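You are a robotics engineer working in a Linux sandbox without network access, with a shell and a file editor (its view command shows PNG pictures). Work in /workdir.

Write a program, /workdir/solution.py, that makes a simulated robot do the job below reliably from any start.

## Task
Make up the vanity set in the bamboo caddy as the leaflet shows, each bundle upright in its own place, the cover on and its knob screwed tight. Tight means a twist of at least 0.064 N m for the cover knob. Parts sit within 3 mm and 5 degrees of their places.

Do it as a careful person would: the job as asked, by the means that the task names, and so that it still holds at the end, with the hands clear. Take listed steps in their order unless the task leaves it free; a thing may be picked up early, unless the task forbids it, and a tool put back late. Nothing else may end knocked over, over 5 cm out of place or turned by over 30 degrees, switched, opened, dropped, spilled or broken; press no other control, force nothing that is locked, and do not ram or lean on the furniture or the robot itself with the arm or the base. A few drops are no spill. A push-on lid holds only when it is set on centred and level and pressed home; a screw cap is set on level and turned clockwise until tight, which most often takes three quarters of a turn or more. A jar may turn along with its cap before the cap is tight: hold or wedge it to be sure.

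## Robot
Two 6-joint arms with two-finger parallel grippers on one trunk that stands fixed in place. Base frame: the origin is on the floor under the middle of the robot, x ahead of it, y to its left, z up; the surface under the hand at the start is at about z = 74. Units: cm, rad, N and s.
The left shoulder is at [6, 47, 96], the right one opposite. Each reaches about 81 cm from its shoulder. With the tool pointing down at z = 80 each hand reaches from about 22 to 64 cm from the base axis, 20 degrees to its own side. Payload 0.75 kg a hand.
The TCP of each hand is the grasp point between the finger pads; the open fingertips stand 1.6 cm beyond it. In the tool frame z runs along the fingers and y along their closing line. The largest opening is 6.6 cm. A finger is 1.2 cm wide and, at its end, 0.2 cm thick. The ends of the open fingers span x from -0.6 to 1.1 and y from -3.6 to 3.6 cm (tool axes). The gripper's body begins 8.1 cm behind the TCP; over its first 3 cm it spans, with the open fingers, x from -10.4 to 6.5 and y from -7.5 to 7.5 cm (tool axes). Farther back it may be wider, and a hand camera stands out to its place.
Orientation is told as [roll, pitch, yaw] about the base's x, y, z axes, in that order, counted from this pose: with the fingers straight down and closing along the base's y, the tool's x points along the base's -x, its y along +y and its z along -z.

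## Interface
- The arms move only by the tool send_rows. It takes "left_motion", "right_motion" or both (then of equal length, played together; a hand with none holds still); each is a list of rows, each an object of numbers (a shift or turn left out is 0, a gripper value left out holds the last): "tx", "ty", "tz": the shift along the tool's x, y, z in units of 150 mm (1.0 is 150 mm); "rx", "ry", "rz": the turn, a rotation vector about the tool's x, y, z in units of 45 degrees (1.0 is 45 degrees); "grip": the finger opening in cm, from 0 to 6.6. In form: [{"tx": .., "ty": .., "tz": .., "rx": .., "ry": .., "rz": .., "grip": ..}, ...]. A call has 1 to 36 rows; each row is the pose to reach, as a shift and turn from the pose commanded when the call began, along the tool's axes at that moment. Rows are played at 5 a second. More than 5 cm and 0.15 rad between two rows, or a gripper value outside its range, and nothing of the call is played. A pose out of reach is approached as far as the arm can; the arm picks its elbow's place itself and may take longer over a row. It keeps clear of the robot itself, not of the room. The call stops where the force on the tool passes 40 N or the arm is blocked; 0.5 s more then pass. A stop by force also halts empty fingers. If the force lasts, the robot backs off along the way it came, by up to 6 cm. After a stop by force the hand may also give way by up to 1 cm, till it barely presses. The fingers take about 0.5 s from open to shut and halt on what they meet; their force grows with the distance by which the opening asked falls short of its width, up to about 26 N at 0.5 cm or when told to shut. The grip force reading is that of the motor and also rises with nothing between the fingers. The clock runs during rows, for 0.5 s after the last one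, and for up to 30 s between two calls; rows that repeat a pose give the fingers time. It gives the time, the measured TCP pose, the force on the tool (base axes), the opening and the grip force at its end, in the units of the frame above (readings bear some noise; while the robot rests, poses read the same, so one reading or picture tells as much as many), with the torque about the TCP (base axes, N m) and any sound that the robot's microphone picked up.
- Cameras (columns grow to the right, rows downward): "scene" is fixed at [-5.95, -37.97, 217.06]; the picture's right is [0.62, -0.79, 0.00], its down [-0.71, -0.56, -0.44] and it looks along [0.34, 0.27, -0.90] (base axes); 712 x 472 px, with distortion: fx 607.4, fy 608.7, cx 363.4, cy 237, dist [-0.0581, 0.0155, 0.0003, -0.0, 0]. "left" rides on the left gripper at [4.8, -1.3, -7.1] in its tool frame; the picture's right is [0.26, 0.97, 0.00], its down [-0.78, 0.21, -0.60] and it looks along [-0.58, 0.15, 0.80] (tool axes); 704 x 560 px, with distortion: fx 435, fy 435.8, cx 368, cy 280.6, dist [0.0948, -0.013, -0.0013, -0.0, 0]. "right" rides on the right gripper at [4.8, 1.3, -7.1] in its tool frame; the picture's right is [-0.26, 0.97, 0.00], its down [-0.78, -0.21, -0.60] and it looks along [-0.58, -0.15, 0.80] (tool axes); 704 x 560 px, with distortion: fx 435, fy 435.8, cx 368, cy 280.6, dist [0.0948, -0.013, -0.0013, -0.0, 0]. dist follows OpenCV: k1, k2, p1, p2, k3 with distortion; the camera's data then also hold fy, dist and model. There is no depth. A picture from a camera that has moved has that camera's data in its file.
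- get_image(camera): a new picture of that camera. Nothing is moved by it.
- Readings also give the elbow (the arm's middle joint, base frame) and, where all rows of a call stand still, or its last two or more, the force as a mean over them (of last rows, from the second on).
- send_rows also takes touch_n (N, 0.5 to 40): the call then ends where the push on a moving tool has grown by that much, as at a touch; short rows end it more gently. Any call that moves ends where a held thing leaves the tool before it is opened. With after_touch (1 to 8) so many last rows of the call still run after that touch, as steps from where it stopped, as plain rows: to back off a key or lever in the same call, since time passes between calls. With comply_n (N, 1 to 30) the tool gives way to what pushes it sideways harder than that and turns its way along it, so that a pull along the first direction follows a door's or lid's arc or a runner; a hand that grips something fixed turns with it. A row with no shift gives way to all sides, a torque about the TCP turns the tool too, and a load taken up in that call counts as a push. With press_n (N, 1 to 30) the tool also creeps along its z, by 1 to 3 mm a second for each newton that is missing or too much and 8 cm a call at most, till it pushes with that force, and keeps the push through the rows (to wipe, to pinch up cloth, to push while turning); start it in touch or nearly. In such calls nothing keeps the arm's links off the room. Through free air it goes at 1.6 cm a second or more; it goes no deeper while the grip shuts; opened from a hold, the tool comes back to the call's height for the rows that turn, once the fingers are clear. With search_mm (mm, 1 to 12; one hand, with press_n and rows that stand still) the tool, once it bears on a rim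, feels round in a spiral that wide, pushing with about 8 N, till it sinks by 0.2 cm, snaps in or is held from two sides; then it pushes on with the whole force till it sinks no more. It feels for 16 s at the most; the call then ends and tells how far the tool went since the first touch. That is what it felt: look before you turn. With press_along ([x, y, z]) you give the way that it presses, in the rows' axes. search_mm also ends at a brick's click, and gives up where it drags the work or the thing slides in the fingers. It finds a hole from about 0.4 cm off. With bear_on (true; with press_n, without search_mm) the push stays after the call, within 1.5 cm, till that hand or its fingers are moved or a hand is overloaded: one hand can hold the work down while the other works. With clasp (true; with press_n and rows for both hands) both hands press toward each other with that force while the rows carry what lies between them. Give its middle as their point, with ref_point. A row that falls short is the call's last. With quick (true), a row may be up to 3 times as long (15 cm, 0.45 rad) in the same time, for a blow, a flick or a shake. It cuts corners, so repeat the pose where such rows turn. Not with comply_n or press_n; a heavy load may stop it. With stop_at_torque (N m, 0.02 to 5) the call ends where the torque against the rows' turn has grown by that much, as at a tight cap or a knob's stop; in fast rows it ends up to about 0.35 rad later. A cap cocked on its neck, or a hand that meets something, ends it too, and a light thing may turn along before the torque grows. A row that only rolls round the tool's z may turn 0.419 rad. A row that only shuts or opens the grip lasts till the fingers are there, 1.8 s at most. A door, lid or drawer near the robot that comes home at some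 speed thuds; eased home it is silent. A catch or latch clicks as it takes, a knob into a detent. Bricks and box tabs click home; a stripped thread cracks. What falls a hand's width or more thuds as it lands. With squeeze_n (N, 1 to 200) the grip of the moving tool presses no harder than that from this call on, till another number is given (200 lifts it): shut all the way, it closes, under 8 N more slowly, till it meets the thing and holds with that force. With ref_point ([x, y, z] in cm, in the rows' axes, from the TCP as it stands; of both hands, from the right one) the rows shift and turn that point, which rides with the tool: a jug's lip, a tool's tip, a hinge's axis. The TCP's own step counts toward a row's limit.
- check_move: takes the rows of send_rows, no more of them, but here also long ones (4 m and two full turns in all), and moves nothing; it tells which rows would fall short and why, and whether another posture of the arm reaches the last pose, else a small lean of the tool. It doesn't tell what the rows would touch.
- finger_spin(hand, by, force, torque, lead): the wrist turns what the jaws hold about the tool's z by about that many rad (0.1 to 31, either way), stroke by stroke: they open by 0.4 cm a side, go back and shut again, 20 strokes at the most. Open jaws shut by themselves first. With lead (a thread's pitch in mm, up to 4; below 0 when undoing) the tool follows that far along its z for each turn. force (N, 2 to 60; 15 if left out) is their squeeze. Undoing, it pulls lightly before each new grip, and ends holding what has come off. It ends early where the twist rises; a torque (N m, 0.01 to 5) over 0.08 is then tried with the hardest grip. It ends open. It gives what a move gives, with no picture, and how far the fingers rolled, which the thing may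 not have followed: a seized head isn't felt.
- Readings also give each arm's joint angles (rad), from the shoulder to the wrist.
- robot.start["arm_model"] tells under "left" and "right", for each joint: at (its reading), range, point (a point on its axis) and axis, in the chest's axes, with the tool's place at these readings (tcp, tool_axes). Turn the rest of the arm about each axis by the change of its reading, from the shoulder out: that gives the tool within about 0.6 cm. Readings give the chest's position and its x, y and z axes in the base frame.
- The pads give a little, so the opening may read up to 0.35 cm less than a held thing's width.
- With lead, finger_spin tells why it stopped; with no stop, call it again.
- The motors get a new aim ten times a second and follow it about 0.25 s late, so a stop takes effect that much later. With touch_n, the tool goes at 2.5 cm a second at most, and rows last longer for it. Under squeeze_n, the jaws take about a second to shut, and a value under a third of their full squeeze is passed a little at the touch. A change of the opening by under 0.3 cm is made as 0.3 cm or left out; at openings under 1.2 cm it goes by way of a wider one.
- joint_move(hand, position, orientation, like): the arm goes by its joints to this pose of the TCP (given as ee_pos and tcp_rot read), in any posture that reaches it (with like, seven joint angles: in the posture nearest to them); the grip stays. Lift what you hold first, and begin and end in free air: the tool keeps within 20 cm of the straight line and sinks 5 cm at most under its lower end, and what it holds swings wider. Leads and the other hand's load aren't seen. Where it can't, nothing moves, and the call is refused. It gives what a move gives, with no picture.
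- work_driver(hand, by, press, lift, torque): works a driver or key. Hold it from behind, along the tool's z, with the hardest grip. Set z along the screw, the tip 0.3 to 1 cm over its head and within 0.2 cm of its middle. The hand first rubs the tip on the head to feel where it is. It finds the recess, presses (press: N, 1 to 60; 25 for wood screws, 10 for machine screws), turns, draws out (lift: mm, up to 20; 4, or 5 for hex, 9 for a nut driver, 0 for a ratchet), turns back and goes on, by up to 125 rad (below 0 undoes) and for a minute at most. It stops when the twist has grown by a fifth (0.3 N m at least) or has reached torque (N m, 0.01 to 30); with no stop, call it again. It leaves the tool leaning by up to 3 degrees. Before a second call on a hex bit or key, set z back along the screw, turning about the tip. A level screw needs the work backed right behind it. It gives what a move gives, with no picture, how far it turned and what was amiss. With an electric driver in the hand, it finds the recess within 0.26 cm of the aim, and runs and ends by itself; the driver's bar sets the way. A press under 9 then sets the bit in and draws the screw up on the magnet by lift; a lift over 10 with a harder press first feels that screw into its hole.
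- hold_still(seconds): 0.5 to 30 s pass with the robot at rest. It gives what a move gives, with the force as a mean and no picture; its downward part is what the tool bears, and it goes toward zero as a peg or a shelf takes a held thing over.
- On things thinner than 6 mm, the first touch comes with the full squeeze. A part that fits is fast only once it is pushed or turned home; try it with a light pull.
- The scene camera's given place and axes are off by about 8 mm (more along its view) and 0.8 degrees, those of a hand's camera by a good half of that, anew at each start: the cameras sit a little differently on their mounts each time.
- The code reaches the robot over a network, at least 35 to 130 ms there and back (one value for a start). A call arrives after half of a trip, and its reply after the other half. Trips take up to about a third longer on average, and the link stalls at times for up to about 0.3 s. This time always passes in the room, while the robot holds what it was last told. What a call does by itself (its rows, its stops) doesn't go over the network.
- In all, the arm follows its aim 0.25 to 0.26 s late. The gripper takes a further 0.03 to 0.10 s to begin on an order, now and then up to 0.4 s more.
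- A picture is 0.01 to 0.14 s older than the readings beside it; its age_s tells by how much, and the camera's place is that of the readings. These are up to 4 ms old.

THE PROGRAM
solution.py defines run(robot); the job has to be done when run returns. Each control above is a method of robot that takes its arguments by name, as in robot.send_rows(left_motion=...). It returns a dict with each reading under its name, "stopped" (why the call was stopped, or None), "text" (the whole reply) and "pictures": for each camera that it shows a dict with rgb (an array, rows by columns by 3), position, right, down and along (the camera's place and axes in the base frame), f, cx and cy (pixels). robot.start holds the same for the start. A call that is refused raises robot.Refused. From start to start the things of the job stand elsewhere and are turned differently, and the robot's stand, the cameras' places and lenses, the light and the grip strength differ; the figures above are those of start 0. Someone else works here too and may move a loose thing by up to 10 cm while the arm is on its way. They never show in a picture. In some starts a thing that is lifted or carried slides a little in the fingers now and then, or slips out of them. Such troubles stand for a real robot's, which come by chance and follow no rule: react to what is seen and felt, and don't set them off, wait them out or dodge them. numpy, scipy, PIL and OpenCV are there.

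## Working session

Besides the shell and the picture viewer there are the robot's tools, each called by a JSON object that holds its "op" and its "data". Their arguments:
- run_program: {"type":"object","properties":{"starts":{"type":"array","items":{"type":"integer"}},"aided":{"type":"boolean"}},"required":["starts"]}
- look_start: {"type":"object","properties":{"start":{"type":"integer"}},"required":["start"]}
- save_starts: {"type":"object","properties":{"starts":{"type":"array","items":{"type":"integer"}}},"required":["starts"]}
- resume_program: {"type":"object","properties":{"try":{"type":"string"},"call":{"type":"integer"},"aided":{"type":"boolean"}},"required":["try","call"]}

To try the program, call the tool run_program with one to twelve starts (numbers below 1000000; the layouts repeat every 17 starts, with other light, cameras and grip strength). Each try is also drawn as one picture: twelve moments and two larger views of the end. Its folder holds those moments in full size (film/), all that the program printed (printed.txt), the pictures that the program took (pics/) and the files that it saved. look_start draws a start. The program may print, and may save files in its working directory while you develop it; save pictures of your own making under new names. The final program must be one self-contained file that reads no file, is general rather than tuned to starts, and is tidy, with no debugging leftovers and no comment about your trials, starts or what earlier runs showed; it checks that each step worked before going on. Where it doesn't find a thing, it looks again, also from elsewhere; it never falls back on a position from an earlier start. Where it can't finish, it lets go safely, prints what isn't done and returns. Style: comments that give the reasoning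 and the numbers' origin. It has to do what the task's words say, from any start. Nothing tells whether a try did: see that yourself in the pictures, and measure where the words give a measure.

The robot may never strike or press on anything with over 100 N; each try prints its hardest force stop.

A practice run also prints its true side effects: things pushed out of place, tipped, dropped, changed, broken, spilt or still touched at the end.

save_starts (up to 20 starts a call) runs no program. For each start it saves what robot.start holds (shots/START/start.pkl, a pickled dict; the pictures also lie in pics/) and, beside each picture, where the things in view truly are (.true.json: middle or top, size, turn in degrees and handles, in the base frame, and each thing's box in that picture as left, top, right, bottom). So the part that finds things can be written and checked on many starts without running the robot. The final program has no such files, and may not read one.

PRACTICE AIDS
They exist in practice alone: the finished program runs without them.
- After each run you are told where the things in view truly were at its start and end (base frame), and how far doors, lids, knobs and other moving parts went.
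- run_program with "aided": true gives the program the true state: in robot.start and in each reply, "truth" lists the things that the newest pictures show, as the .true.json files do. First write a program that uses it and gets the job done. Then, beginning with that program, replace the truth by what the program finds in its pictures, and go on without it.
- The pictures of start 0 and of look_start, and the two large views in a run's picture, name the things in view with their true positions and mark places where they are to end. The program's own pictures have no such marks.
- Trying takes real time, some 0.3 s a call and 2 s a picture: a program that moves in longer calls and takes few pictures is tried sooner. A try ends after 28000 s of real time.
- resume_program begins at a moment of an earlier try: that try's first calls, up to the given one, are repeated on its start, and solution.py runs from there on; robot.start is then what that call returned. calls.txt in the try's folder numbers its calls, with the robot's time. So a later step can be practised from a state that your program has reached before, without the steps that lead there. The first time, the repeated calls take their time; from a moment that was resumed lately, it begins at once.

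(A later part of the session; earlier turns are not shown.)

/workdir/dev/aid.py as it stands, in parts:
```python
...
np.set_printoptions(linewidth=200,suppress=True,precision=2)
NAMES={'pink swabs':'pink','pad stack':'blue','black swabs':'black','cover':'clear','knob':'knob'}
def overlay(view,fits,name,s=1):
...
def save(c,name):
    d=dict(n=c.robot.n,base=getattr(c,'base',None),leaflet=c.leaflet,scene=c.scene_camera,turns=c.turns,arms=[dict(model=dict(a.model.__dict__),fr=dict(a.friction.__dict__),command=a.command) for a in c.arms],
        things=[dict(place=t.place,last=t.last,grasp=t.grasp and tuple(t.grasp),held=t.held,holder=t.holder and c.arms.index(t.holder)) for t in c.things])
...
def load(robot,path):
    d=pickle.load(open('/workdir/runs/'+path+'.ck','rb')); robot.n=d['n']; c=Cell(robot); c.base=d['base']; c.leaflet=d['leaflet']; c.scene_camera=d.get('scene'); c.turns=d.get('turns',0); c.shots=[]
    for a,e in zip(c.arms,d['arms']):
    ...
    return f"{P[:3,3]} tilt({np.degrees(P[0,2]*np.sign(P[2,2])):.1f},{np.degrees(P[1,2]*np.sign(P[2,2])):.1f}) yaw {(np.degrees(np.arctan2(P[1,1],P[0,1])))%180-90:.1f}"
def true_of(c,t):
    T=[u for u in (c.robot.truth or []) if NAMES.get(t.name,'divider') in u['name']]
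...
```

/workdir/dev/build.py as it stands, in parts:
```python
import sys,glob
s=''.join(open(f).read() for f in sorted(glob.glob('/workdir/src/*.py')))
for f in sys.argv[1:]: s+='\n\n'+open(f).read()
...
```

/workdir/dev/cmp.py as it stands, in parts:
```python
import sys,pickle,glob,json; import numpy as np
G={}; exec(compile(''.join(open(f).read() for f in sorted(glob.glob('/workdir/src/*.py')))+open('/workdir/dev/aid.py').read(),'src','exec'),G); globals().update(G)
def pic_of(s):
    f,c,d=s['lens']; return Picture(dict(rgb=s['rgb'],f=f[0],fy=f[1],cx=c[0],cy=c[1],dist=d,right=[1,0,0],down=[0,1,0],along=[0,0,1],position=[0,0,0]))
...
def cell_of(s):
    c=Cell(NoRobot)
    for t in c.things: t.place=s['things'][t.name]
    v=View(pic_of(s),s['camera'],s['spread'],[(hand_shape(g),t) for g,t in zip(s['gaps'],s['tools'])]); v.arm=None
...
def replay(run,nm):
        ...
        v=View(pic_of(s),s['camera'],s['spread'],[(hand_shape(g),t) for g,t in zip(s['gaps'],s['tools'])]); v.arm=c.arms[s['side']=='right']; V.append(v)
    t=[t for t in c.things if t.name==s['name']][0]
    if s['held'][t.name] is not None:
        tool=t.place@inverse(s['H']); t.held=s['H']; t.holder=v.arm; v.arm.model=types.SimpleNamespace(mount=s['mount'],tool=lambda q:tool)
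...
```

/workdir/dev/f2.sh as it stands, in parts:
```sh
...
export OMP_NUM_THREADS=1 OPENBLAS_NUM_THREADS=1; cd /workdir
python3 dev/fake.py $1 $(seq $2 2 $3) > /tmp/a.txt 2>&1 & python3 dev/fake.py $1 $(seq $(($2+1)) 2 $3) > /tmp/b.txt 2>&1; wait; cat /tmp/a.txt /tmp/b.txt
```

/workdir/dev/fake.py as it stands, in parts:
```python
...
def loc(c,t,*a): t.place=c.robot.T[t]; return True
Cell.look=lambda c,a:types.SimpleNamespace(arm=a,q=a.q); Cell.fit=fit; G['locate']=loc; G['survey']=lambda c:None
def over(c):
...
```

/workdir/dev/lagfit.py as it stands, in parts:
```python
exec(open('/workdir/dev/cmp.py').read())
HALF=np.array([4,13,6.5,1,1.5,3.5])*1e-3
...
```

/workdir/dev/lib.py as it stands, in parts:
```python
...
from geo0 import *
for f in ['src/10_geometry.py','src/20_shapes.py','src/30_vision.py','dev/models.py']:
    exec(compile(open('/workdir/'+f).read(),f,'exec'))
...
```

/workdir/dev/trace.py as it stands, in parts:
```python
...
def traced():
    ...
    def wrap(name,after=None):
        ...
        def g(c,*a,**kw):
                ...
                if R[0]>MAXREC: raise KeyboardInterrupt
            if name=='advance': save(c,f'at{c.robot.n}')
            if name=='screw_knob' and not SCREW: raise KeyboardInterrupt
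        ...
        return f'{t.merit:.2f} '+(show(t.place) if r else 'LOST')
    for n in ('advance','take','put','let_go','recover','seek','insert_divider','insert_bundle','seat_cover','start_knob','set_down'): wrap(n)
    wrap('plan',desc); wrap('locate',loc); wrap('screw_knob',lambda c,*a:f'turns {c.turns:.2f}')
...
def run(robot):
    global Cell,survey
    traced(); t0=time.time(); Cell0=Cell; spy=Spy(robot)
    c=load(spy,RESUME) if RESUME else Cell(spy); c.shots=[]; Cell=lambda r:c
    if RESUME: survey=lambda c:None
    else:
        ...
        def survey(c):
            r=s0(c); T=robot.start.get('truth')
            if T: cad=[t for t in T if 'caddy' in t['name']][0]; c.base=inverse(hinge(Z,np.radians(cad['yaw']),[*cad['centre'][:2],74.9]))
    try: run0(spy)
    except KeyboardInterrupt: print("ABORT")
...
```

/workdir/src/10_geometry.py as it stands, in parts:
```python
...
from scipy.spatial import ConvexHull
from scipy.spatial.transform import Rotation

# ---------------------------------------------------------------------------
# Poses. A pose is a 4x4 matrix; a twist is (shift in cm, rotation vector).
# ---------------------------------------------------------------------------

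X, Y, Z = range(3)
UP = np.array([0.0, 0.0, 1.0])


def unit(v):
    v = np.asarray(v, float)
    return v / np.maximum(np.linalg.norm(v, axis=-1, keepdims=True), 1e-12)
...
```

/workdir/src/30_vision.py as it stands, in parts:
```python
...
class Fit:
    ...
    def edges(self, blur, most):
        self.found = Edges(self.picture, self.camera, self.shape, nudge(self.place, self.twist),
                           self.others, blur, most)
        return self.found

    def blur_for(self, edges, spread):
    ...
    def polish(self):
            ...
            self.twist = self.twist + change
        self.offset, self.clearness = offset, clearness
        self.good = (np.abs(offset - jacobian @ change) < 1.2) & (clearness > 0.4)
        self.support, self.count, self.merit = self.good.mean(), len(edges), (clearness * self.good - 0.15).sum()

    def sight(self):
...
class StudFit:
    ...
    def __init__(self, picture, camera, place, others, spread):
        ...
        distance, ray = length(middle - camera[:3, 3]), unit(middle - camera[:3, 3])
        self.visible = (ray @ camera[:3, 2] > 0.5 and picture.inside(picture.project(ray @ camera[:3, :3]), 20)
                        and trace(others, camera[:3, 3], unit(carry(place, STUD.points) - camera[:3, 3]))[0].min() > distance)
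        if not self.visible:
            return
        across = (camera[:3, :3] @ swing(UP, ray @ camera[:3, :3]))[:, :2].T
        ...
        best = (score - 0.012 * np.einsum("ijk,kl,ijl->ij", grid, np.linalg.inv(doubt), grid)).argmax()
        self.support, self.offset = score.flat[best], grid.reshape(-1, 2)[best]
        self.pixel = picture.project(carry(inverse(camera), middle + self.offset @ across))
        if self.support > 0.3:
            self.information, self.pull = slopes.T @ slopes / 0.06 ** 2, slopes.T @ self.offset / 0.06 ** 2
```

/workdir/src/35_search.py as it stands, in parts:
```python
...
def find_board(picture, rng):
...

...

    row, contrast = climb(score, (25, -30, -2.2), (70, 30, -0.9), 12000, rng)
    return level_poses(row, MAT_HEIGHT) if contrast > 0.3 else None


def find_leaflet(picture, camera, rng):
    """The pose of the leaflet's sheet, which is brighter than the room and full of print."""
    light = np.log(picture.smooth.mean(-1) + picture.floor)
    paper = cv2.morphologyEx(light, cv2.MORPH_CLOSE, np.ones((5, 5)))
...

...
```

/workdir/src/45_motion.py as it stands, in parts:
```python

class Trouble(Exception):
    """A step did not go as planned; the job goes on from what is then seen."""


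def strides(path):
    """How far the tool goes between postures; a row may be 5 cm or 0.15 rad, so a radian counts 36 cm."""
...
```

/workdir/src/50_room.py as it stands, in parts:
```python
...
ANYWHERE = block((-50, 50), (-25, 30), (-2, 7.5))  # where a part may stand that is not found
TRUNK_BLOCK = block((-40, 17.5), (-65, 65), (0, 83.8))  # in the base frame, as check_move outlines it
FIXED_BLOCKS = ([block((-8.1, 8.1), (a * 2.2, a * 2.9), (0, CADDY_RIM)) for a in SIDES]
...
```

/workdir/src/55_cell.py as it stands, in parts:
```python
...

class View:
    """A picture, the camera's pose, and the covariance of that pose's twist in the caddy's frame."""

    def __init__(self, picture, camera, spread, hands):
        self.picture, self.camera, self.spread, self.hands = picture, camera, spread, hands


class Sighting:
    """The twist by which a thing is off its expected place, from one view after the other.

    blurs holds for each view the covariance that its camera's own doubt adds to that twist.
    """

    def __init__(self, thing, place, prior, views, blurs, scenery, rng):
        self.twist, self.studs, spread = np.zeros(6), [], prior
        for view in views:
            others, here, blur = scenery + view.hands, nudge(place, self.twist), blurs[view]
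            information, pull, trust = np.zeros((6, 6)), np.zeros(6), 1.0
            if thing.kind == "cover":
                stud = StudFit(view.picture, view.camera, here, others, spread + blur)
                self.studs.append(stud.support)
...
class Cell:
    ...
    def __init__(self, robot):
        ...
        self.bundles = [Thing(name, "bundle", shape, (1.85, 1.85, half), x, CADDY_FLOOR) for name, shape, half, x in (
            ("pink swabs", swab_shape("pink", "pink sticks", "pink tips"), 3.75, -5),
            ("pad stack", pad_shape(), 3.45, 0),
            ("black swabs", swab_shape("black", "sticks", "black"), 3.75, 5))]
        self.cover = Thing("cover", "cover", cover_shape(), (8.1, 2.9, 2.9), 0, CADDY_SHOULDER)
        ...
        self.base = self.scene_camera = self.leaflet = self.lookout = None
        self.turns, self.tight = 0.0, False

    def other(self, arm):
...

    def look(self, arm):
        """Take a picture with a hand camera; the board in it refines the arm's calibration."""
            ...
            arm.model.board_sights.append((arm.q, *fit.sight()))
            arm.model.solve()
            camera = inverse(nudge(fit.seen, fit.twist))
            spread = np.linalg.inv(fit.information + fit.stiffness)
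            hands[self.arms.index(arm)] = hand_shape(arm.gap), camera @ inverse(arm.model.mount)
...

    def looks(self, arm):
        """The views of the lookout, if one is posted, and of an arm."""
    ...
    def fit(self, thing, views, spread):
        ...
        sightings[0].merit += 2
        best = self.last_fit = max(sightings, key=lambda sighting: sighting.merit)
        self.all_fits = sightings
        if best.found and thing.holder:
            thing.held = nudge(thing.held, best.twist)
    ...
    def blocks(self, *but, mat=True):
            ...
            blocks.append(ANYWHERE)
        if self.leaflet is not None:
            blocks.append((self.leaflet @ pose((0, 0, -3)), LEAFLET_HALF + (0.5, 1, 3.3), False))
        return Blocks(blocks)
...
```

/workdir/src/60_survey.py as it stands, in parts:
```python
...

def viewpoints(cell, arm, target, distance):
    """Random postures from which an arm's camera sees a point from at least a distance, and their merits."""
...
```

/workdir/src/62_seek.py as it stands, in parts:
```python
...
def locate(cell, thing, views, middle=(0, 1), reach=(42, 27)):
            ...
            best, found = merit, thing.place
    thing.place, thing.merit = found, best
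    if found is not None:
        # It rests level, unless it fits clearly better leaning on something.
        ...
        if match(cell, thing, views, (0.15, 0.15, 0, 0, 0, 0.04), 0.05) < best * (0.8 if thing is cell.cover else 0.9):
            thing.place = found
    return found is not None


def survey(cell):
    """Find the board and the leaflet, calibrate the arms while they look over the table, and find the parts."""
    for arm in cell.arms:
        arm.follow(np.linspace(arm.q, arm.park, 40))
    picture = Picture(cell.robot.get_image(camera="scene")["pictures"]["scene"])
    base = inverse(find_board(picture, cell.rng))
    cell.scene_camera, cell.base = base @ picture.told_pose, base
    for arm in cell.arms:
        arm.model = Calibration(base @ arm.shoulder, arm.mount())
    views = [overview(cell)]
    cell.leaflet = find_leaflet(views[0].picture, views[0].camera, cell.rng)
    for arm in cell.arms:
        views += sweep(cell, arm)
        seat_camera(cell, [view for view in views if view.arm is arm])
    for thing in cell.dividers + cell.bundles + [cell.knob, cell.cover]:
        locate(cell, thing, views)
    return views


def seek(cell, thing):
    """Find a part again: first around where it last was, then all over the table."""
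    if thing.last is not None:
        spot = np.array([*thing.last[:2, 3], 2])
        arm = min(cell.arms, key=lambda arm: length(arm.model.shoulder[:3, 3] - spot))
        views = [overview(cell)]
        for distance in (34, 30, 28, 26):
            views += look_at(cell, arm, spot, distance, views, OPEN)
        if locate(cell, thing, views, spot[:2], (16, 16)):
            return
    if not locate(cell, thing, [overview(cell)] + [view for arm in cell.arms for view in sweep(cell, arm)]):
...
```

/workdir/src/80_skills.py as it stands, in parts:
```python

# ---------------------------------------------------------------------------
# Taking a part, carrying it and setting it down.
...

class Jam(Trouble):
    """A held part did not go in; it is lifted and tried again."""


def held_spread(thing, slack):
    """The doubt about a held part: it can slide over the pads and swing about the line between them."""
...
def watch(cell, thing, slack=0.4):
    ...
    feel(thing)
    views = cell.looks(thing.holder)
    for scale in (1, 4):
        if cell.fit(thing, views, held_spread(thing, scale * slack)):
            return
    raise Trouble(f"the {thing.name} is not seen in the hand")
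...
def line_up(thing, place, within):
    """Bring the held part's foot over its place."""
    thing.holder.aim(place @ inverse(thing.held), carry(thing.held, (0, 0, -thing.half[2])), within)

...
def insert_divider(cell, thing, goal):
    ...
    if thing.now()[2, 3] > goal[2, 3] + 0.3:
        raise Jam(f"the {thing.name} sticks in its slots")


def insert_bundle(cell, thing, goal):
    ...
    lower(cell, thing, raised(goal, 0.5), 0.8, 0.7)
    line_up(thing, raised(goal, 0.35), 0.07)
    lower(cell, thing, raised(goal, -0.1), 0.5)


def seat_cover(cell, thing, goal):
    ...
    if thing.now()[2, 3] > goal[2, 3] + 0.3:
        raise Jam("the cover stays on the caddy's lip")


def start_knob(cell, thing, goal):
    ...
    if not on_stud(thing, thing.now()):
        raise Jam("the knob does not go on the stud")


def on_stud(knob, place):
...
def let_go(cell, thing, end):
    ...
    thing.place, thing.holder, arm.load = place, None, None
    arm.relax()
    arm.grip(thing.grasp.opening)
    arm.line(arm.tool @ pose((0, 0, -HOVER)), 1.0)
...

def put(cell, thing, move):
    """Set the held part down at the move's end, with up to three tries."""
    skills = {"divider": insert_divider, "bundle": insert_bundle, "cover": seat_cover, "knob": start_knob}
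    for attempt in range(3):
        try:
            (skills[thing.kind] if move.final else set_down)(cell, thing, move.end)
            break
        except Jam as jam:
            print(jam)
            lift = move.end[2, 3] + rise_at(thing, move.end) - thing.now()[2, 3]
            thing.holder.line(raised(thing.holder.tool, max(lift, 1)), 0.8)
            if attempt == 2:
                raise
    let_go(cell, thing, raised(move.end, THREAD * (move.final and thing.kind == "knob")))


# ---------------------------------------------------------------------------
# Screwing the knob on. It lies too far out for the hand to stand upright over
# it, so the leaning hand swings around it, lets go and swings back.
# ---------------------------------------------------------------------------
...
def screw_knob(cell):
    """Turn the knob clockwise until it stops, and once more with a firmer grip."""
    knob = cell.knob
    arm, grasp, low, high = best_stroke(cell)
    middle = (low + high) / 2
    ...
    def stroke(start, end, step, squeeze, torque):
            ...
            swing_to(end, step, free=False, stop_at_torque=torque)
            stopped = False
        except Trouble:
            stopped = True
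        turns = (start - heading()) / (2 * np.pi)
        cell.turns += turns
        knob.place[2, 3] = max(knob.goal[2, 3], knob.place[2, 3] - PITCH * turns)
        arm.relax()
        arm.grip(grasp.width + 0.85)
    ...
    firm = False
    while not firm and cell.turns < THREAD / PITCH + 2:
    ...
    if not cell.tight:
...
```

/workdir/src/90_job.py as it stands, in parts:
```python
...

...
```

```bash
cd /workdir && for r in runs/02[2-4]_start*; do grep -v '^     #' $r/log.txt | grep -A1 '== let_go' | grep '^v' | grep -v 'left\|right' | sed "s|^|${r:5} |" | sed 's/ B0.[0-9]//g; s/ #[0-9]*//' | cut -c1-170; done; grep -i 'torque\|twist' runs/022_start3/log.txt | cut -c1-300; grep -B12 -A3 'pink swabs does not' runs/024_start1/log.txt | cut -c1-180
```

```text
022_start3 v028 pink  ok2 T313/0.46 T135/0.59 d0.07/1 [-4.92  0.1   4.4 ] tilt(-0.2,-0.6) yaw 0.0 | true [-4.9   0.06  4.3 ] tilt 0 yaw 139
022_start3 v036 pad s ok0 T77/0.84 T97/0.85 d0.14/0 [-0.14  0.07  3.98] tilt(-0.0,-0.4) yaw 0.2 | true [-0.09  0.11  4.  ] tilt 0 yaw 56
022_start3 v044 black ok0 T179/0.46 T145/0.54 d0.08/1 [5.09 0.14 4.33] tilt(0.3,-0.4) yaw 0.2 | true [5.11 0.13 4.3 ] tilt 0 yaw 196
022_start3 v051 cover ok0 T210/0.75 T114/0.96 S0.26 S0.37 d0.11/1 [-0.18 -0.04  6.06] tilt(0.6,-0.3) yaw 0.1 | true [-0.1   0.01  6.1 ] tilt 0 yaw 0
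022_start3 v058 knob ok0 T143/0.81 T192/0.79 d0.11/0 [-0.01 -0.   10.92] tilt(0.1,0.0) yaw -45.4 | true [ 0.   0.  10.9] tilt 0 yaw 235
022_start9 v029 pink  ok0 T275/0.61 T191/0.54 d0.15/0 [-6.17 -9.92  3.73] tilt(-0.4,0.2) yaw -15.1 | true [-6.13 -9.91  3.7 ] tilt 0 yaw -28
024_start1 v042 pink  ok0 T139/0.66 T101/0.45 d0.20/0 [-5.05  0.19  4.4 ] tilt(-0.2,-0.1) yaw 14.8 | true [-5.05  0.17  4.3 ] tilt 0 yaw -48
024_start1 v049 pink  ok0 T145/0.67 T98/0.44 d0.20/1 [-5.03  0.19  4.41] tilt(-0.3,-0.5) yaw 14.8 | true [-4.95  0.18  4.3 ] tilt 0 yaw -47
024_start1 v054 pad s ok2 T183/0.90 T140/0.94 d0.08/0 [-18.05  10.96   3.37] tilt(-0.1,-0.4) yaw 30.3 | true [-17.95  10.98   3.4 ] tilt 180 yaw -74
024_start1 v061 pad s ok0 T125/0.78 T75/0.92 d0.21/1 [-0.35  0.    3.97] tilt(-0.7,-0.0) yaw 1.1 | true [-0.3  -0.03  4.  ] tilt 180 yaw 196
024_start1 v068 pad s ok2 T79/0.92 T82/0.95 d0.24/2 [-0.16  0.02  3.97] tilt(-0.9,0.0) yaw 1.9 | true [-0.1  -0.01  4.  ] tilt 180 yaw 190
024_start1 v075 black ok2 T211/0.58 T131/0.60 d0.06/0 [4.84 0.21 4.32] tilt(-0.2,-0.1) yaw -14.7 | true [4.82 0.1  4.3 ] tilt 0 yaw 41
024_start1 v082 black ok2 T232/0.52 T132/0.56 d0.12/1 [ 4.73 -0.04  4.36] tilt(-0.7,-0.2) yaw 0.8 | true [ 4.84 -0.09  4.3 ] tilt 0 yaw 39
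024_start1 v089 black ok0 T145/0.70 T180/0.56 d0.18/1 [ 4.91 -0.12  4.33] tilt(-0.2,-0.3) yaw 0.4 | true [ 4.95 -0.18  4.3 ] tilt 0 yaw 36
024_start1 v094 cover ok0 T209/0.96 T171/0.98 S0.64 S0.75 d0.05/0 [ 5.98 -9.87  2.89] tilt(-0.2,-0.3) yaw 0.1 | true [ 5.97 -9.93  2.9 ] tilt 0 yaw 180
024_start1 v100 cover ok0 T225/0.88 T124/0.93 S0.41 S0.38 d0.07/0 [ 0.01 -0.02  6.02] tilt(-0.1,-0.1) yaw -0.3 | true [0.  0.  6.1] tilt 0 yaw 179
024_start1 v106 knob ok0 T156/0.77 T190/0.84 d0.06/1 [ 0.03 -0.04 10.94] tilt(-0.0,0.2) yaw -30.6 | true [ 0.01 -0.1  10.9 ] tilt 0 yaw -14
024_start10 v023 pink  ok1 T148/0.78 T229/0.66 d0.31/1 [-5.13  0.29  4.36] tilt(-0.3,0.1) yaw -0.8 | true [-5.05  0.36  4.3 ] tilt 0 yaw 124
024_start10 v030 pink  ok1 T174/0.74 T134/0.61 d0.13/1 [-5.02  0.02  4.36] tilt(0.9,-0.2) yaw -0.4 | true [-4.93  0.17  4.3 ] tilt 0 yaw 123
024_start10 v035 pad s ok1 T138/0.93 T166/0.81 d0.10/1 [-6.13 -7.44  3.36] tilt(-0.1,-0.0) yaw 13.6 | true [-6.08 -7.36  3.4 ] tilt 0 yaw 28
024_start10 v042 pad s ok0 T94/0.86 T115/0.72 d0.18/0 [ 0.23 -0.16  3.95] tilt(-0.0,-0.4) yaw 0.0 | true [ 0.31 -0.07  4.  ] tilt 0 yaw 59
024_start10 v049 pad s ok0 T87/0.93 T114/0.85 d0.13/1 [ 0.01 -0.07  3.94] tilt(-0.2,-0.4) yaw 0.7 | true [0.1  0.01 4.  ] tilt 0 yaw 62
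024_start10 v056 black ok2 T232/0.63 T162/0.67 d0.04/1 [4.89 0.11 4.36] tilt(-0.3,-0.2) yaw 1.2 | true [5.01 0.14 4.3 ] tilt 0 yaw -16
024_start10 v062 cover ok0 T200/0.61 T116/0.89 S0.47 S0.59 d0.10/1 [ 0.02 -0.03  6.01] tilt(-0.5,-0.1) yaw 0.1 | true [-0.01  0.1   6.1 ] tilt 0 yaw 0
024_start10 v068 knob ok0 T152/0.82 T195/0.78 d0.05/1 [ 0.01 -0.04 10.93] tilt(0.4,-0.3) yaw -44.7 | true [ 0.1   0.01 10.9 ] tilt 0 yaw 96
024_start16 v023 pink  ok0 T159/0.64 T108/0.42 d0.07/0 [-4.96  0.08  4.37] tilt(-0.1,-0.2) yaw -0.1 | true [-4.9   0.07  4.3 ] tilt 0 yaw 187
024_start16 v030 pad s ok0 T80/0.93 T104/0.84 d0.17/1 [-0.08  0.09  3.94] tilt(0.0,0.2) yaw 0.8 | true [-0.1  0.1  4. ] tilt 0 yaw -56
024_start16 v037 black ok0 T141/0.65 T198/0.59 d0.12/0 [ 5.12 -0.14  4.34] tilt(0.0,0.1) yaw 0.3 | true [ 5.1  -0.18  4.3 ] tilt 0 yaw 3
024_start16 v042 cover ok0 T211/0.88 T176/0.96 S0.69 S0.60 d0.16/1 [ -0.03 -10.06   2.87] tilt(-0.1,-0.8) yaw 0.0 | true [ -0.05 -10.1    2.9 ] tilt 0 yaw 0
024_start16 v048 cover ok0 T209/0.87 T120/0.98 S0.35 S0.42 d0.06/1 [ 0.01 -0.02  6.09] tilt(-0.1,-0.5) yaw 0.5 | true [ 0.1 -0.   6.1] tilt 0 yaw 0
     #404 l n26 q2 0.85 lag[0 0 0 0 0 0] F[ 3. -2.  4.] M-0.13 gap 2.65 [ 0.17  0.08 10.83] stopped in row 24 (left hand): the torque grew by the amount asked; the commanded pose is now the measured one
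     #429 l n26 q2 0.86 lag[0 0 0 0 0 0] F[-4.  6. -1.] M-0.14 gap 2.65 [-0.04  0.   10.89] stopped in row 4 (left hand): the torque grew by the amount asked; the commanded pose is now the measured one
     #437 l n16 q2 1.19 lag[0 0 0 0 0 0] F[ 1. -0. -0.] M-0.1 gap 2.65 [-0.02  0.07 10.66] stopped in row 7 (left hand): the torque grew by the amount asked; the commanded pose is now the measured one
     #207 l n9 q2 1.04 lag[  4  -2 -16  -2   8  -5] F[ 1. -0.  2.] M0.04 gap 3.56 [-4.83  0.1   8.84] tilt(-0.1,-0.3) yaw 15.0 
v035 #209 pink  ok2 B0.8 T88/0.68 B0.6 T200/0.71 d0.06/2 [-4.82  0.08  8.89] tilt(-0.1,0.8) yaw 16.1 | true [-4.85  0.19  8.8 ] tilt 1 yaw -46
     #210 l n5 q2 1.06 lag[  4  27 -12  -4   8  -2] F[ 2. -2. -2.] M0.06 gap 3.56 [-4.96 -0.    8.28] tilt(0.1,0.1) yaw 15.0 
     #211 l n10 q2 1.10 lag[ -3  -1 -10  -8  12   4] F[-4.  2.  2.] M0.06 gap 3.56 [-4.93 -0.15  4.87] tilt(0.0,0.3) yaw 14.6 
v036 #213 pink  ok2 B0.8 T88/0.67 B0.6 T94/0.65 d0.05/1 [-4.95 -0.1   4.87] tilt(0.3,-0.7) yaw 15.1 | true [-4.91 -0.11  4.8 ] tilt 1 yaw -48
     #214 l n3 q2 1.08 lag[-8 -2  0  6  4 -7] F[-5.  3.  1.] M0.01 gap 3.56 [-4.82 -0.04  4.81] tilt(0.4,-0.3) yaw 14.7 
     #215 l n3 q2 1.08 lag[ -8  -1 -10   1   1  -4] F[ 2. -1.  1.] M-0.02 gap 3.56 [-4.82  0.03  4.71] tilt(0.1,-0.3) yaw 14.9 
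     #216 l n3 q2 1.08 lag[-7 24 -8  1  8 -5] F[ 1. -2. -1.] M-0.01 gap 3.56 [-5.03 -0.21  4.6 ] tilt(0.3,0.4) yaw 14.9 
     #217 l n3 q2 1.08 lag[-7 24 -8  1  8 -5] F[ 2. -2. -3.] M-0.01 gap 3.56 [-4.99 -0.1   4.62] tilt(0.2,0.2) yaw 15.0 
     #218 l n3 q2 1.08 lag[-7 24 -8  1  8 -5] F[ 3. -2. -2.] M-0.03 gap 3.56 [-4.99 -0.1   4.62] tilt(0.2,0.2) yaw 15.0 
     #219 l n3 q2 1.08 lag[ -7  -6 -11  -1   6  -7] F[ 1. -0.  1.] M0.03 gap 3.56 [-4.9   0.1   4.57] tilt(-0.1,-0.2) yaw 15.2 
v037 #221 pink  ok2 B0.8 T93/0.69 B0.6 T91/0.66 d0.14/3 [-4.81  0.01  4.61] tilt(-1.7,1.7) yaw 15.4 | true [-4.94  0.08  4.4 ] tilt 0 yaw -47
!! the pink swabs does not go down
     #222 l n16 q2 0.97 lag[ -5  29   1 -10   8   8] F[ 0. -0. -2.] M-0.02 gap 3.56 [-4.88 -0.01 12.64] tilt(-1.8,2.2) yaw 15.5 
== insert_bundle pink swabs #222 t404
     #223 l n5 q2 1.00 lag[  7  28 -16  -9  13   8] F[ 6. -4. -1.] M-0.04 gap 3.56 [-5.07  0.09 12.39] tilt(-0.0,0.2) yaw 15.1 grep: runs/023_start1/log.txt: No such file or directory
grep: runs/023_start10/log.txt: No such file or directory
grep: runs/023_start16/log.txt: No such file or directory
grep: runs/023_start4/log.txt: No such file or directory
```

```bash
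cd /workdir && export OMP_NUM_THREADS=1 OPENBLAS_NUM_THREADS=1 && cat > dev/e9.py <<'E'
RESUME='024_start1/at35'
def trim(self, point, shift):
    slopes = (adjoint(pose(-carry(self.tool, point))) @ joint_twists(self.model.frames(self.q)))[:2, 3:5]
    change = np.zeros(6); change[3:5] = np.linalg.solve(slopes, shift[:2])
    d=np.sign(change)*(np.abs(change)>.001)
    self.send([self.q + change - self.friction.lag(self.q, d)] * 2)
    if d.any(): self.friction.learn(self.q,d,self.q-self.command,0)
def run0(robot):
    c=Cell(robot); a=c.arms[1]; out=[]
    for q in ([.7,.55,.75,0,1.1,0],[.7,.33,1.05,0,1.25,0.5],[.7,.1,1.4,0,1.5,-.5]):
        q=np.array(q); c.travel(a,q); T=a.model.tool(q); pt=carry(inverse(T),T[:3,3]-(0,0,5.5)); log('@@',T[:3,3])
        for k in range(12):
            a.line(raised(T,2),1.5); a.line(T,1); E=[]
            for i in range(5):
                m=carry(a.tool,pt)-carry(T,pt); E.append(m)
                if i==4: break
                if k%2: trim(a,pt,-m)
                else: a.line(T,1)
            a.send([a.q-a.friction.lag(a.q,0)]*2 if k%4<2 else [a.command]*2); E.append(carry(a.tool,pt)-carry(T,pt)); out.append(E)
    np.save('E.npy',np.array(out))
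E
python3 - <<'E'
import sys; sys.path.insert(0,'/workdir/dev')
from cmp import *
c=found(1); a=c.arms[1]
for q in ([.7,.55,.75,0,1.1,0],[.7,.33,1.05,0,1.25,0.5],[.7,.1,1.4,0,1.5,-.5]):
    q=np.array(q); print(a.model.tool(q)[:3,3],c.room(a,q[None],c.blocks()))
E
python3 dev/build.py dev/aid.py dev/trace.py dev/e9.py
```

```text
[ 8.55  4.54 36.83] (array([4.]), array([4.]))
[14.64 -1.52 35.79] (array([4.]), array([4.]))
[ 23.9  -10.6   32.65] (array([4.]), array([4.]))
2312 lines
```

```bash
cd /workdir && export OMP_NUM_THREADS=1 OPENBLAS_NUM_THREADS=1 && sed -i 's/(\[.7,.55,.75,0,1.1,0\],\[.7,.33,1.05,0,1.25,0.5\],\[.7,.1,1.4,0,1.5,-.5\])/([.7,.85,.78,0,.9,0],[.7,.62,1.05,0,1.05,0.5],[.7,.38,1.4,0,1.2,-.5])/' dev/e9.py && python3 - <<'E'
import sys; sys.path.insert(0,'/workdir/dev')
from cmp import *
c=found(1); a=c.arms[1]
for q in ([.7,.85,.78,0,.9,0],[.7,.62,1.05,0,1.05,0.5],[.7,.38,1.4,0,1.2,-.5]):
    q=np.array(q); print(a.model.tool(q)[:3,3],a.model.tool(q)[2,2],c.room(a,q[None],c.blocks()))
E
python3 dev/build.py dev/aid.py dev/trace.py dev/e9.py
```

```text
[ 5.21  7.94 18.31] -0.8178699026436728 (array([4.]), array([4.]))
[10.58  2.55 20.87] -0.9116255417429875 (array([4.]), array([4.]))
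[18.52 -5.26 20.79] -0.9858606846201126 (array([4.]), array([4.]))
2312 lines
```

{"op": "resume_program", "data": {"try": "024_start1", "call": 35, "aided": true}}

```text
start 1: the program ran to its end; ended at 412 s after 255 calls; force stops 0; side effects: none; picture: runs/028_start1/film.png
truly, at the start (base frame, cm): divider middle [54.2, -13.2, 78.5], turned -96.0 degrees; divider middle [53.5, -19.1, 78.5], turned -96.0 degrees; pink swab bundle middle [44.3, 18.2, 78.6], turned 120.0 degrees; blue banded pad stack middle [74.1, 18.7, 75.8], turned 85.0 degrees; black swab bundle middle [37.9, 10.5, 78.6], turned -63.0 degrees; clear cover middle [65.0, -7.1, 78.3], turned 89.0 degrees; cover knob middle [39.9, -15.6, 76.2], turned 145.0 degrees; bamboo caddy middle [50.9, 2.3, 76.9], turned -96.0 degrees; vanity set kitting board middle [51.9, 2.2, 75.2], turned -96.0 degrees
truly, at the end (base frame, cm): divider middle [54.2, -13.2, 78.5], turned -96.0 degrees; divider middle [53.5, -19.1, 78.5], turned -96.0 degrees; pink swab bundle middle [44.3, 18.2, 78.6], turned 120.0 degrees; blue banded pad stack middle [74.1, 18.7, 75.8], turned 85.0 degrees; black swab bundle middle [37.9, 10.5, 78.6], turned -63.0 degrees; clear cover middle [65.0, -7.1, 78.3], turned 89.0 degrees; cover knob middle [39.9, -15.6, 76.2], turned 145.0 degrees; bamboo caddy middle [50.9, 2.3, 76.9], turned -96.0 degrees; vanity set kitting board middle [51.9, 2.2, 75.2], turned -96.0 degrees; vanity set leaflet middle [85.4, -8.9, 87.3], turned -100.0 degrees
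calls 290 robot 412s real 329s cpu 2 {'send_rows': 328}
```

```bash
cd /workdir && python3 - <<'E'
import numpy as np
np.set_printoptions(precision=2,suppress=True,linewidth=200)
E=np.load('runs/028_start1/E.npy').reshape(3,12,6,3)
for p in range(3):
    for m,n in ((0,'line'),(1,'trim')):
        e=E[p,m::2]; r=np.linalg.norm(e[:,:5,:2],axis=-1)
        print(p,n,'rms xy',np.sqrt((r**2).mean(0)),'z',np.sqrt((e[:,:5,2]**2).mean(0)),'p<.07 %.2f'%(r[:,1:]<.07).mean())
    d=E[p,:,5]-E[p,:,4]
    for k,n in enumerate(('line,centre','trim,centre','line,same','trim,same')): print('   ',n,np.linalg.norm(d[k::4,:2],axis=-1),d[k::4,2])
E
```

```text
0 line rms xy [0.1  0.09 0.11 0.08 0.08] z [0.3  0.11 0.27 0.11 0.14] p<.07 0.54
0 trim rms xy [0.12 0.11 0.08 0.06 0.07] z [0.37 0.22 0.24 0.33 0.35] p<.07 0.54
    line,centre [0.06 0.   0.16] [ 0.    0.   -0.26]
    trim,centre [0.   0.02 0.  ] [0.   0.01 0.  ]
    line,same [0. 0. 0.] [0. 0. 0.]
    trim,same [0. 0. 0.] [0. 0. 0.]
1 line rms xy [0.05 0.06 0.08 0.06 0.11] z [0.07 0.09 0.05 0.08 0.14] p<.07 0.62
1 trim rms xy [0.07 0.06 0.09 0.07 0.07] z [0.09 0.09 0.09 0.1  0.1 ] p<.07 0.67
    line,centre [0.05 0.02 0.  ] [ 0.02 -0.01  0.  ]
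    trim,centre [0.   0.   0.12] [0.   0.   0.04]
    line,same [0.   0.05 0.  ] [0.   0.02 0.  ]
    trim,same [0. 0. 0.] [0. 0. 0.]
2 line rms xy [0.05 0.06 0.09 0.16 0.06] z [0.07 0.13 0.09 0.15 0.06] p<.07 0.71
2 trim rms xy [0.06 0.09 0.06 0.02 0.03] z [0.06 0.1  0.09 0.09 0.09] p<.07 0.83
    line,centre [0.1  0.08 0.05] [ 0.01  0.01 -0.01]
    trim,centre [0.05 0.   0.  ] [0.01 0.   0.  ]
    line,same [0.05 0.   0.  ] [-0.01  0.    0.  ]
    trim,same [0. 0. 0.] [0. 0. 0.]
```

```bash
cd /workdir && export OMP_NUM_THREADS=1 OPENBLAS_NUM_THREADS=1 && python3 - <<'E'
import sys; sys.path.insert(0,'/workdir/dev')
from cmp import *
for st in range(17):
    c,V,T=surveyed(st); v=V[0]; out=[]
    for t in c.things: t.place=None
    for sh in (0,3,8):
        f=Fit(v.picture,shifted(v.camera,np.array([sh*.6,sh*.8,0])),BOARD,np.eye(4),c.scenery(BOARD),spread_of([0.5, 0.5, 1], [0.012] * 3),c.rng); out.append(f'{f.support:.2f}/{length(f.twist[:2]):.1f}')
    print(st,*out,end=' | ')
E
```

```text
0 0.67/0.3 0.22/2.1 0.04/0.3 | 1 0.63/0.1 0.20/1.6 0.04/0.5 | 2 0.68/0.1 0.21/1.6 0.04/0.6 | 3 0.69/0.0 0.22/1.8 0.04/0.9 | 4 0.74/0.0 0.55/2.1 0.08/0.7 | 5 0.74/0.1 0.77/2.4 0.08/0.6 | 6 0.68/0.0 0.35/1.9 0.06/0.5 | 7 0.63/0.1 0.22/1.9 0.08/1.2 | 8 0.66/0.0 0.63/2.4 0.05/0.5 | 9 0.66/0.1 0.58/2.4 0.10/1.1 | 10 0.54/0.1 0.30/1.1 0.06/0.4 | 11 0.63/0.1 0.32/2.0 0.04/0.5 | 12 0.72/0.0 0.40/2.2 0.05/0.7 | 13 0.68/0.0 0.45/2.1 0.06/0.4 | 14 0.74/0.0 0.67/2.5 0.10/0.4 | 15 0.73/0.1 0.51/2.1 0.07/0.7 | 16 0.62/0.0 0.40/2.1 0.04/0.3 | 
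```

```bash
cd /workdir && export OMP_NUM_THREADS=1 OPENBLAS_NUM_THREADS=1 && PYTHONPATH=dev python3 - <<'E'
from ed import *
# --- cell
cut('55_cell.py','class View:','class Sighting:','''class View:
    """A picture, its camera's pose, and the covariance of that pose's twist in the caddy's frame.

    Both are refined by the board if more than the share needed of its edges shows.
    """

    def __init__(self, cell, picture, camera, spread, needed, arm=None):
        self.picture, self.camera, self.spread, self.arm = picture, camera, spread, arm
        self.hands = [(hand_shape(a.gap), a.tool) for a in cell.arms if arm]
        self.board = Fit(picture, camera, BOARD, np.eye(4), cell.scenery(BOARD) + self.hands, spread, cell.rng)
        self.on_board = self.board.count > 40 and self.board.support > needed
        if self.on_board:
            self.camera = inverse(self.board.sight()[0])
            self.spread = np.linalg.inv(self.board.information + self.board.stiffness)
        if arm:
            self.gap, self.q = arm.gap, arm.q
            self.hands[cell.arms.index(arm)] = hand_shape(arm.gap), self.camera @ inverse(arm.model.mount)


''')
cut('55_cell.py','    def look(self, arm):','    def looks(','''    def picture(self, camera):
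        return Picture(self.robot.get_image(camera=camera)["pictures"][camera])

    def look(self, arm):
        """Take a picture with a hand camera; the board in it refines the arm's calibration."""
        # Once the search is narrow, fewer edges will do: the caddy has play in its blocks, so not all agree.
        needed = 0.45 if len(arm.model.board_sights) < 6 else 0.28
        view = View(self, self.picture(arm.side), *arm.model.camera(arm.q), needed, arm)
        if view.on_board:
            arm.model.board_sights.append((arm.q, *view.board.sight()))
            arm.model.solve()
        return view

''')
sub('55_cell.py','''        best = self.last_fit = max(sightings, key=lambda sighting: sighting.merit)
        self.all_fits = sightings
''','''        best = max(sightings, key=lambda sighting: sighting.merit)
''')
sub('55_cell.py','"pink swabs"','"pink bundle"'); sub('55_cell.py','"black swabs"','"black bundle"')
sub('55_cell.py','''        self.turns, self.tight = 0.0, False
''','''        self.surveyed = self.inspected = self.tight = False
''')
sub('55_cell.py','''        if self.leaflet is not None:
            blocks.append((self''','''        if self.leaflet is None:
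            blocks.append(BACK_OF_TABLE)
        else:
            blocks.append((self''')
sub('50_room.py','''TRUNK_BLOCK =''','''BACK_OF_TABLE = block((-50, 50), (26, 60), (-2, 26))  # likewise for the leaflet
TRUNK_BLOCK =''')
sub('30_vision.py','''        self.support, self.offset = score.flat[best], grid.reshape(-1, 2)[best]
        self.pixel = picture.project(carry(inverse(camera), middle + self.offset @ across))
''','''        self.support, offset = score.flat[best], grid.reshape(-1, 2)[best]
''')
sub('30_vision.py','slopes.T @ self.offset','slopes.T @ offset')
sub('30_vision.py','''        self.visible = (ray @ camera[:3, 2] > 0.5 and picture.inside(picture.project(ray @ camera[:3, :3]), 20)
                        and trace(others, camera[:3, 3], unit(carry(place, STUD.points) - camera[:3, 3]))[0].min() > distance)
        if not self.visible:
''','''        hidden = trace(others, camera[:3, 3], unit(carry(place, STUD.points) - camera[:3, 3]))[0].min() < distance
        if hidden or ray @ camera[:3, 2] < 0.5 or not picture.inside(picture.project(ray @ camera[:3, :3]), 20):
''')
sub('30_vision.py','''        self.offset, self.clearness = offset, clearness
''','')
sub('30_vision.py','''        self.found = Edges(self.picture, self.camera, self.shape, nudge(self.place, self.twist),
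                           self.others, blur, most)
        return self.found
''','''        return Edges(self.picture, self.camera, self.shape, nudge(self.place, self.twist), self.others, blur, most)
''')
sub('30_vision.py','''        self.good = (np.abs(offset - jacobian @ change) < 1.2) & (clearness > 0.4)
        self.support, self.count, self.merit = self.good.mean(), len(edges), (clearness * self.good - 0.15).sum()
''','''        good = (np.abs(offset - jacobian @ change) < 1.2) & (clearness > 0.4)
        self.support, self.count, self.merit = good.mean(), len(edges), (clearness * good - 0.15).sum()
''')
# --- survey
cut('60_survey.py','    picture = Picture(cell.robot.get_image(camera="scene")','def viewpoints','''    view = View(cell, cell.picture("scene"), cell.scene_camera, spread_of([0.5, 0.5, 1], [0.012] * 3), 0.35)
    if not view.on_board or (cell.surveyed and length(view.board.twist[:2]) > 0.6):
        cell.surveyed = False
        raise Trouble("the board is not where it was")
    return view


''')
sub('60_survey.py','''    model.solve()
    return best
''','''    model.solve()
''')
sub('35_search.py','''    return level_poses(row, MAT_HEIGHT) if contrast > 0.3 else None
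''','''    if contrast < 0.3:
        raise Trouble("the board is not found")
    return level_poses(row, MAT_HEIGHT)
''')
sub('45_motion.py','''class Trouble(Exception):
    """A step did not go as planned; the job goes on from what is then seen."""


''','')
sub('80_skills.py','''class Jam(Trouble):
    """A held part did not go in; it is lifted and tried again."""


''','')
sub('10_geometry.py','''import Rotation

''','''import Rotation


class Trouble(Exception):
    """A step did not go as planned; the job goes on from what is then seen."""


class Jam(Trouble):
    """A held part did not go in; it is lifted and tried again."""


''')
sub('62_seek.py','    thing.place, thing.merit = found, best\n','    thing.place = found\n')
cut('62_seek.py','def survey(cell):','def seek(','''def survey(cell):
    """Find the board and the leaflet, calibrate the arms while they look over the table, and find the parts."""
    for arm in cell.arms:
        arm.follow(np.linspace(arm.q, arm.park, 40))
    picture = cell.picture("scene")
    cell.base = inverse(find_board(picture, cell.rng))
    cell.scene_camera, cell.leaflet = cell.base @ picture.told_pose, None
    for arm in cell.arms:
        arm.model = Calibration(cell.base @ arm.shoulder, arm.mount())
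    for thing in cell.things:
        thing.lose()
    views = [overview(cell)]
    cell.scene_camera = views[0].camera
    cell.leaflet = find_leaflet(views[0], cell.rng)
    for arm in cell.arms:
        own = sweep(cell, arm)
        if sum(view.on_board for view in own) < 4:
            raise Trouble(f"the {arm.side} camera does not make out the board")
        seat_camera(cell, own)
        views += own
    for view in views[1:]:
        if cell.leaflet is None:
            cell.leaflet = find_leaflet(view, cell.rng)
    for thing in cell.dividers + cell.bundles + [cell.knob, cell.cover]:
        locate(cell, thing, views)
    cell.surveyed = True


''')
sub('35_search.py','''def find_leaflet(picture, camera, rng):
    """The pose of the leaflet's sheet, which is brighter than the room and full of print."""
''','''def find_leaflet(view, rng):
    """The pose of the leaflet's sheet, which is brighter than the room and full of print; or None."""
    picture, camera = view.picture, view.camera
''')
open('/workdir/src/62_seek.py','a').write('''

def inspect(cell):
    """Before the cover goes on, measure from both sides where the bundles stand."""
    views = []
    for arm in sorted(cell.arms, key=lambda arm: arm is cell.lookout):
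        cell.park(cell.other(arm))
        views += look_at(cell, arm, np.array([0, 0, 6]), 21, [], OPEN)
    for bundle in cell.bundles:
        if not (views and cell.fit(bundle, views, resting_spread(bundle.place, 0.15))):
            bundle.lose()
    cell.inspected = True
''')
# --- skills
sub('80_skills.py','''    arm.relax()
    arm.grip(thing.grasp.opening)''','''    arm.grip(thing.grasp.opening)''')
sub('80_skills.py','''sticks in its slots")
''','''sticks in its slots")
    thing.holder.relax()
''')
sub('80_skills.py','''stays on the caddy's lip")
''','''stays on the caddy's lip")
    thing.holder.relax()
''')
sub('80_skills.py','''does not go on the stud")
''','''does not go on the stud")
    thing.holder.relax()
''')
sub('80_skills.py','''    line_up(thing, raised(goal, 0.35), 0.07)
    lower(cell, thing, raised(goal, -0.1), 0.5)
''','''    # Dragged over the floor it would swing in the grip, so the last aim is a hair above it.
    if not any(line_up(thing, raised(goal, 0.1), within) for within in (0.06, 0.1)):
        steer(thing, goal, 0.4)
''')
sub('80_skills.py','''    """Bring the held part's foot over its place."""
    thing.holder.aim''','''    """Bring the held part's foot over its place. Tells whether it came within so many cm."""
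    return thing.holder.aim''')
sub('80_skills.py','''    views = cell.looks(thing.holder)
''','''    views = cell.looks(thing.holder)
    if not any(view.on_board for view in views) and sum(view.board.count for view in views) > 300:
        thing.lose_sight = True
'''.replace('''    if not any(view.on_board for view in views) and sum(view.board.count for view in views) > 300:
        thing.lose_sight = True
''',''))
cut('80_skills.py','def put(cell','# ----------------------------------------------------------------------','''def put(cell, thing, move):
    """Set the held part down at the move's end, with up to three tries. If that fails, it is left lifted clear."""
    skills = {"divider": insert_divider, "bundle": insert_bundle, "cover": seat_cover, "knob": start_knob}
    arm = thing.holder
    for tries_left in (2, 1, 0):
        try:
            (skills[thing.kind] if move.final else set_down)(cell, thing, move.end)
            break
        except Trouble as trouble:
            feel(thing)
            lift = move.end[2, 3] + rise_at(thing, move.end) - thing.now()[2, 3]
            arm.line(raised(arm.tool, max(lift, 1)), 0.8)
            if not (tries_left and isinstance(trouble, Jam)):
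                raise
            print(trouble)
    let_go(cell, thing, raised(move.end, THREAD * (move.final and thing.kind == "knob")))


''')
sub('80_skills.py','''            stopped = False
        except Trouble:
            stopped = True
        turns = (start - heading()) / (2 * np.pi)
        cell.turns += turns
        knob.place[2, 3] = max(knob.goal[2, 3], knob.place[2, 3] - PITCH * turns)
''','''        except Trouble as trouble:
            if "torque" not in str(trouble):
                raise
        stopped = bool(arm.reply["stopped"])
        turns.append((start - heading()) / (2 * np.pi))
        knob.place[2, 3] = max(knob.goal[2, 3], knob.place[2, 3] - PITCH * turns[-1])
''')
sub('80_skills.py','''    knob = cell.knob
    arm, grasp, low''','''    knob, turns = cell.knob, []
    arm, grasp, low''')
sub('80_skills.py','while not firm and cell.turns < THREAD / PITCH + 2:','while not firm and sum(turns) < THREAD / PITCH + 2:')
sub('80_skills.py','''    cell.tight = firm and seen and knob.place[2, 3] < knob.goal[2, 3] + 0.2
    if not cell.tight:
        cell.turns = 0
        knob.lose()
''','''    cell.tight = firm and seen and knob.place[2, 3] < knob.goal[2, 3] + 0.2
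    if not seen:
        knob.lose()
    if not cell.tight:
''')
# --- job
cut('90_job.py','def advance(cell, thing):',None,'''def undone(cell):
    """The parts that are not in place, in the leaflet's order."""
    return [thing for thing in cell.things if not in_place(cell, thing)]


def shift_part(cell, thing):
    """Take a part, or one that is in its way, and put it in its place or at a stop on the way there."""
    thing, move, away = next_move(cell, thing)
    cell.inspected &= thing is cell.cover
    take(cell, thing, move)
    # It may sit in the hand otherwise than planned, so where it goes is chosen anew.
    move = plan(cell, thing, away=away)
    if move is None:
        raise Trouble(f"the {thing.name} cannot be set down as it is held")
    put(cell, thing, move)


def advance(cell):
    """Do the next step, as it follows from what is known of the table."""
    due, lost = undone(cell)[0], [thing for thing in cell.things if thing.place is None]
    if not cell.surveyed:
        survey(cell)
    elif lost:
        seek(cell, lost[0])
    elif due is cell.cover and not cell.inspected:
        inspect(cell)
    elif due is cell.knob and on_stud(due, due.place):
        screw_knob(cell)
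    else:
        shift_part(cell, due)


def free_hand(cell, arm):
    """Set down what a hand still holds, on a free spot or else where it is, and draw the hand back."""
    thing = arm.load
    if thing:
        with suppress(Trouble):
            feel(thing)
            move = plan(cell, thing, away=np.zeros(3), clearance=0)
            if move:
                return put(cell, thing, move)
    if arm.load:
        with suppress(Trouble):  # the touch ends it
            feel(thing)
            drop = carry(thing.now(), thing.skin())[:, 2].min() - TABLE_TOP
            arm.line(raised(arm.tool, -drop), 0.5, free=False, touch_n=6)
        thing.lose()
    if arm.model and arm.tool[2, 3] < 14:
        with suppress(Trouble):
            arm.grip(min(arm.gap + 1.5, OPEN))
            arm.line(arm.tool @ pose((0, 0, -HOVER)), 1.0)


def recover(cell):
    cell.inspected = False
    for arm in cell.arms:
        free_hand(cell, arm)


def run(robot):
    cell, troubles = Cell(robot), []
    # The job takes 10 to 14 steps. It is given up when the same trouble keeps coming back.
    for _ in range(60):
        try:
            advance(cell)
        except Trouble as trouble:
            print(trouble)
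            troubles.append(str(trouble))
            recover(cell)
        if not undone(cell) or any(troubles.count(trouble) > 5 for trouble in troubles):
            break
    for arm in sorted(cell.arms, key=lambda arm: arm is not cell.lookout):
        with suppress(Trouble):
            cell.park(arm)
    names = ", ".join(thing.name for thing in undone(cell))
    print(f"Not done: {names}." if names else "The vanity set is made up.")
''')
# --- dev: hooks instead of leftovers in the source
open('/workdir/dev/hooks.py','w').write('''import glob
def source(hooked=True):
    s=''.join(open(f).read() for f in sorted(glob.glob('/workdir/src/*.py')))
    for a,b in [("        self.support, self.count, self.merit = good.mean()","        self.good, self.found = good, edges; self.support, self.count, self.merit = good.mean()"),
                ("        best = max(sightings, key","        self.all_fits = sightings; best = self.last_fit = max(sightings, key"),
                ("\\n    thing.place = found\\n","\\n    thing.place, thing.merit = found, best\\n"),
                ("    seen = cell.fit(knob","    cell.turns=sum(turns); seen = cell.fit(knob")]*hooked:
        assert s.count(a)==1,a
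        s=s.replace(a,b)
    return s
''')
sub('dev/build.py',"s=''.join(open(f).read() for f in sorted(glob.glob('/workdir/src/*.py')))","from hooks import source\ns=source(len(sys.argv)>1)")
sub('dev/cmp.py',"G={}; exec(compile(''.join(open(f).read() for f in sorted(glob.glob('/workdir/src/*.py')))+","from hooks import source\nG={}; exec(compile(source()+")
sub('dev/cmp.py',"def pic_of(s):","class View:\n    def __init__(s,*a): s.picture,s.camera,s.spread,s.hands=a\ndef pic_of(s):")
sub('dev/cmp.py',"for t in c.things: t.place=s['things'][t.name]","for t,p in zip(c.things,s['things'].values()): t.place=p")
sub('dev/cmp.py',"if t.name==s['name']][0]\n    if s['held'][t.name]","if t.name[:5]==s['name'][:5]][0]\n    if s['held'][s['name']]")
sub('dev/aid.py',"{'pink swabs':'pink','pad stack':'blue','black swabs'","{'pink bundle':'pink','pad stack':'blue','black bundle'")
sub('dev/aid.py',"turns=c.turns,","")
sub('dev/aid.py',"c.turns=d.get('turns',0);","c.surveyed=True;")
sub('dev/trace.py',"if name=='advance': save","if name=='advance' and c.surveyed: save")
sub('dev/trace.py',"'start_knob','set_down')","'start_knob','set_down','inspect')")
cut('dev/trace.py',"    if RESUME: survey=lambda","    try: run0","""    T=robot.start.get('truth')
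    if T and not RESUME: cad=[t for t in T if 'caddy' in t['name']][0]; c.tbase=inverse(hinge(Z,np.radians(cad['yaw']),[*cad['centre'][:2],74.9]))
""")
s=open('/workdir/dev/trace.py').read().replace('global Cell,survey','global Cell'); open('/workdir/dev/trace.py','w').write(s)
s=open('/workdir/dev/aid.py').read()
i=s.index('def true_of'); s=s[:i]+s[i:].replace('c.base','c.tbase')
s=s.replace("base=getattr(c,'base',None),","base=c.base,tbase=getattr(c,'tbase',c.base),").replace("c.base=d['base'];","c.base=d['base']; c.tbase=d.get('tbase',c.base);")
open('/workdir/dev/aid.py','w').write(s)
sub('dev/fake.py',"G['survey']=lambda c:None","Arm.STIFFNESS=Arm.STIFFNESS*1e6")
E
time dev/f2.sh 0 0 16
```

```text
0 | OK  [674s 13s]
2 | OK  [738s 8s]
4 | OK  [667s 6s]
6 | OK  [710s 7s]
8 | OK  [748s 9s]
10 | OK  [664s 6s]
12 | OK  [769s 9s]
14 | OK  [720s 14s]
16 | OK  [699s 20s]
1 | OK  [749s 8s]
3 | OK  [618s 5s]
5 | OK  [597s 5s]
7 | OK  [630s 5s]
9 | OK  [772s 8s]
11 | OK  [605s 4s]
13 | OK  [623s 5s]
15 | OK  [603s 4s]
real	1m34.400s
user	2m17.408s
sys	0m0.205s
```

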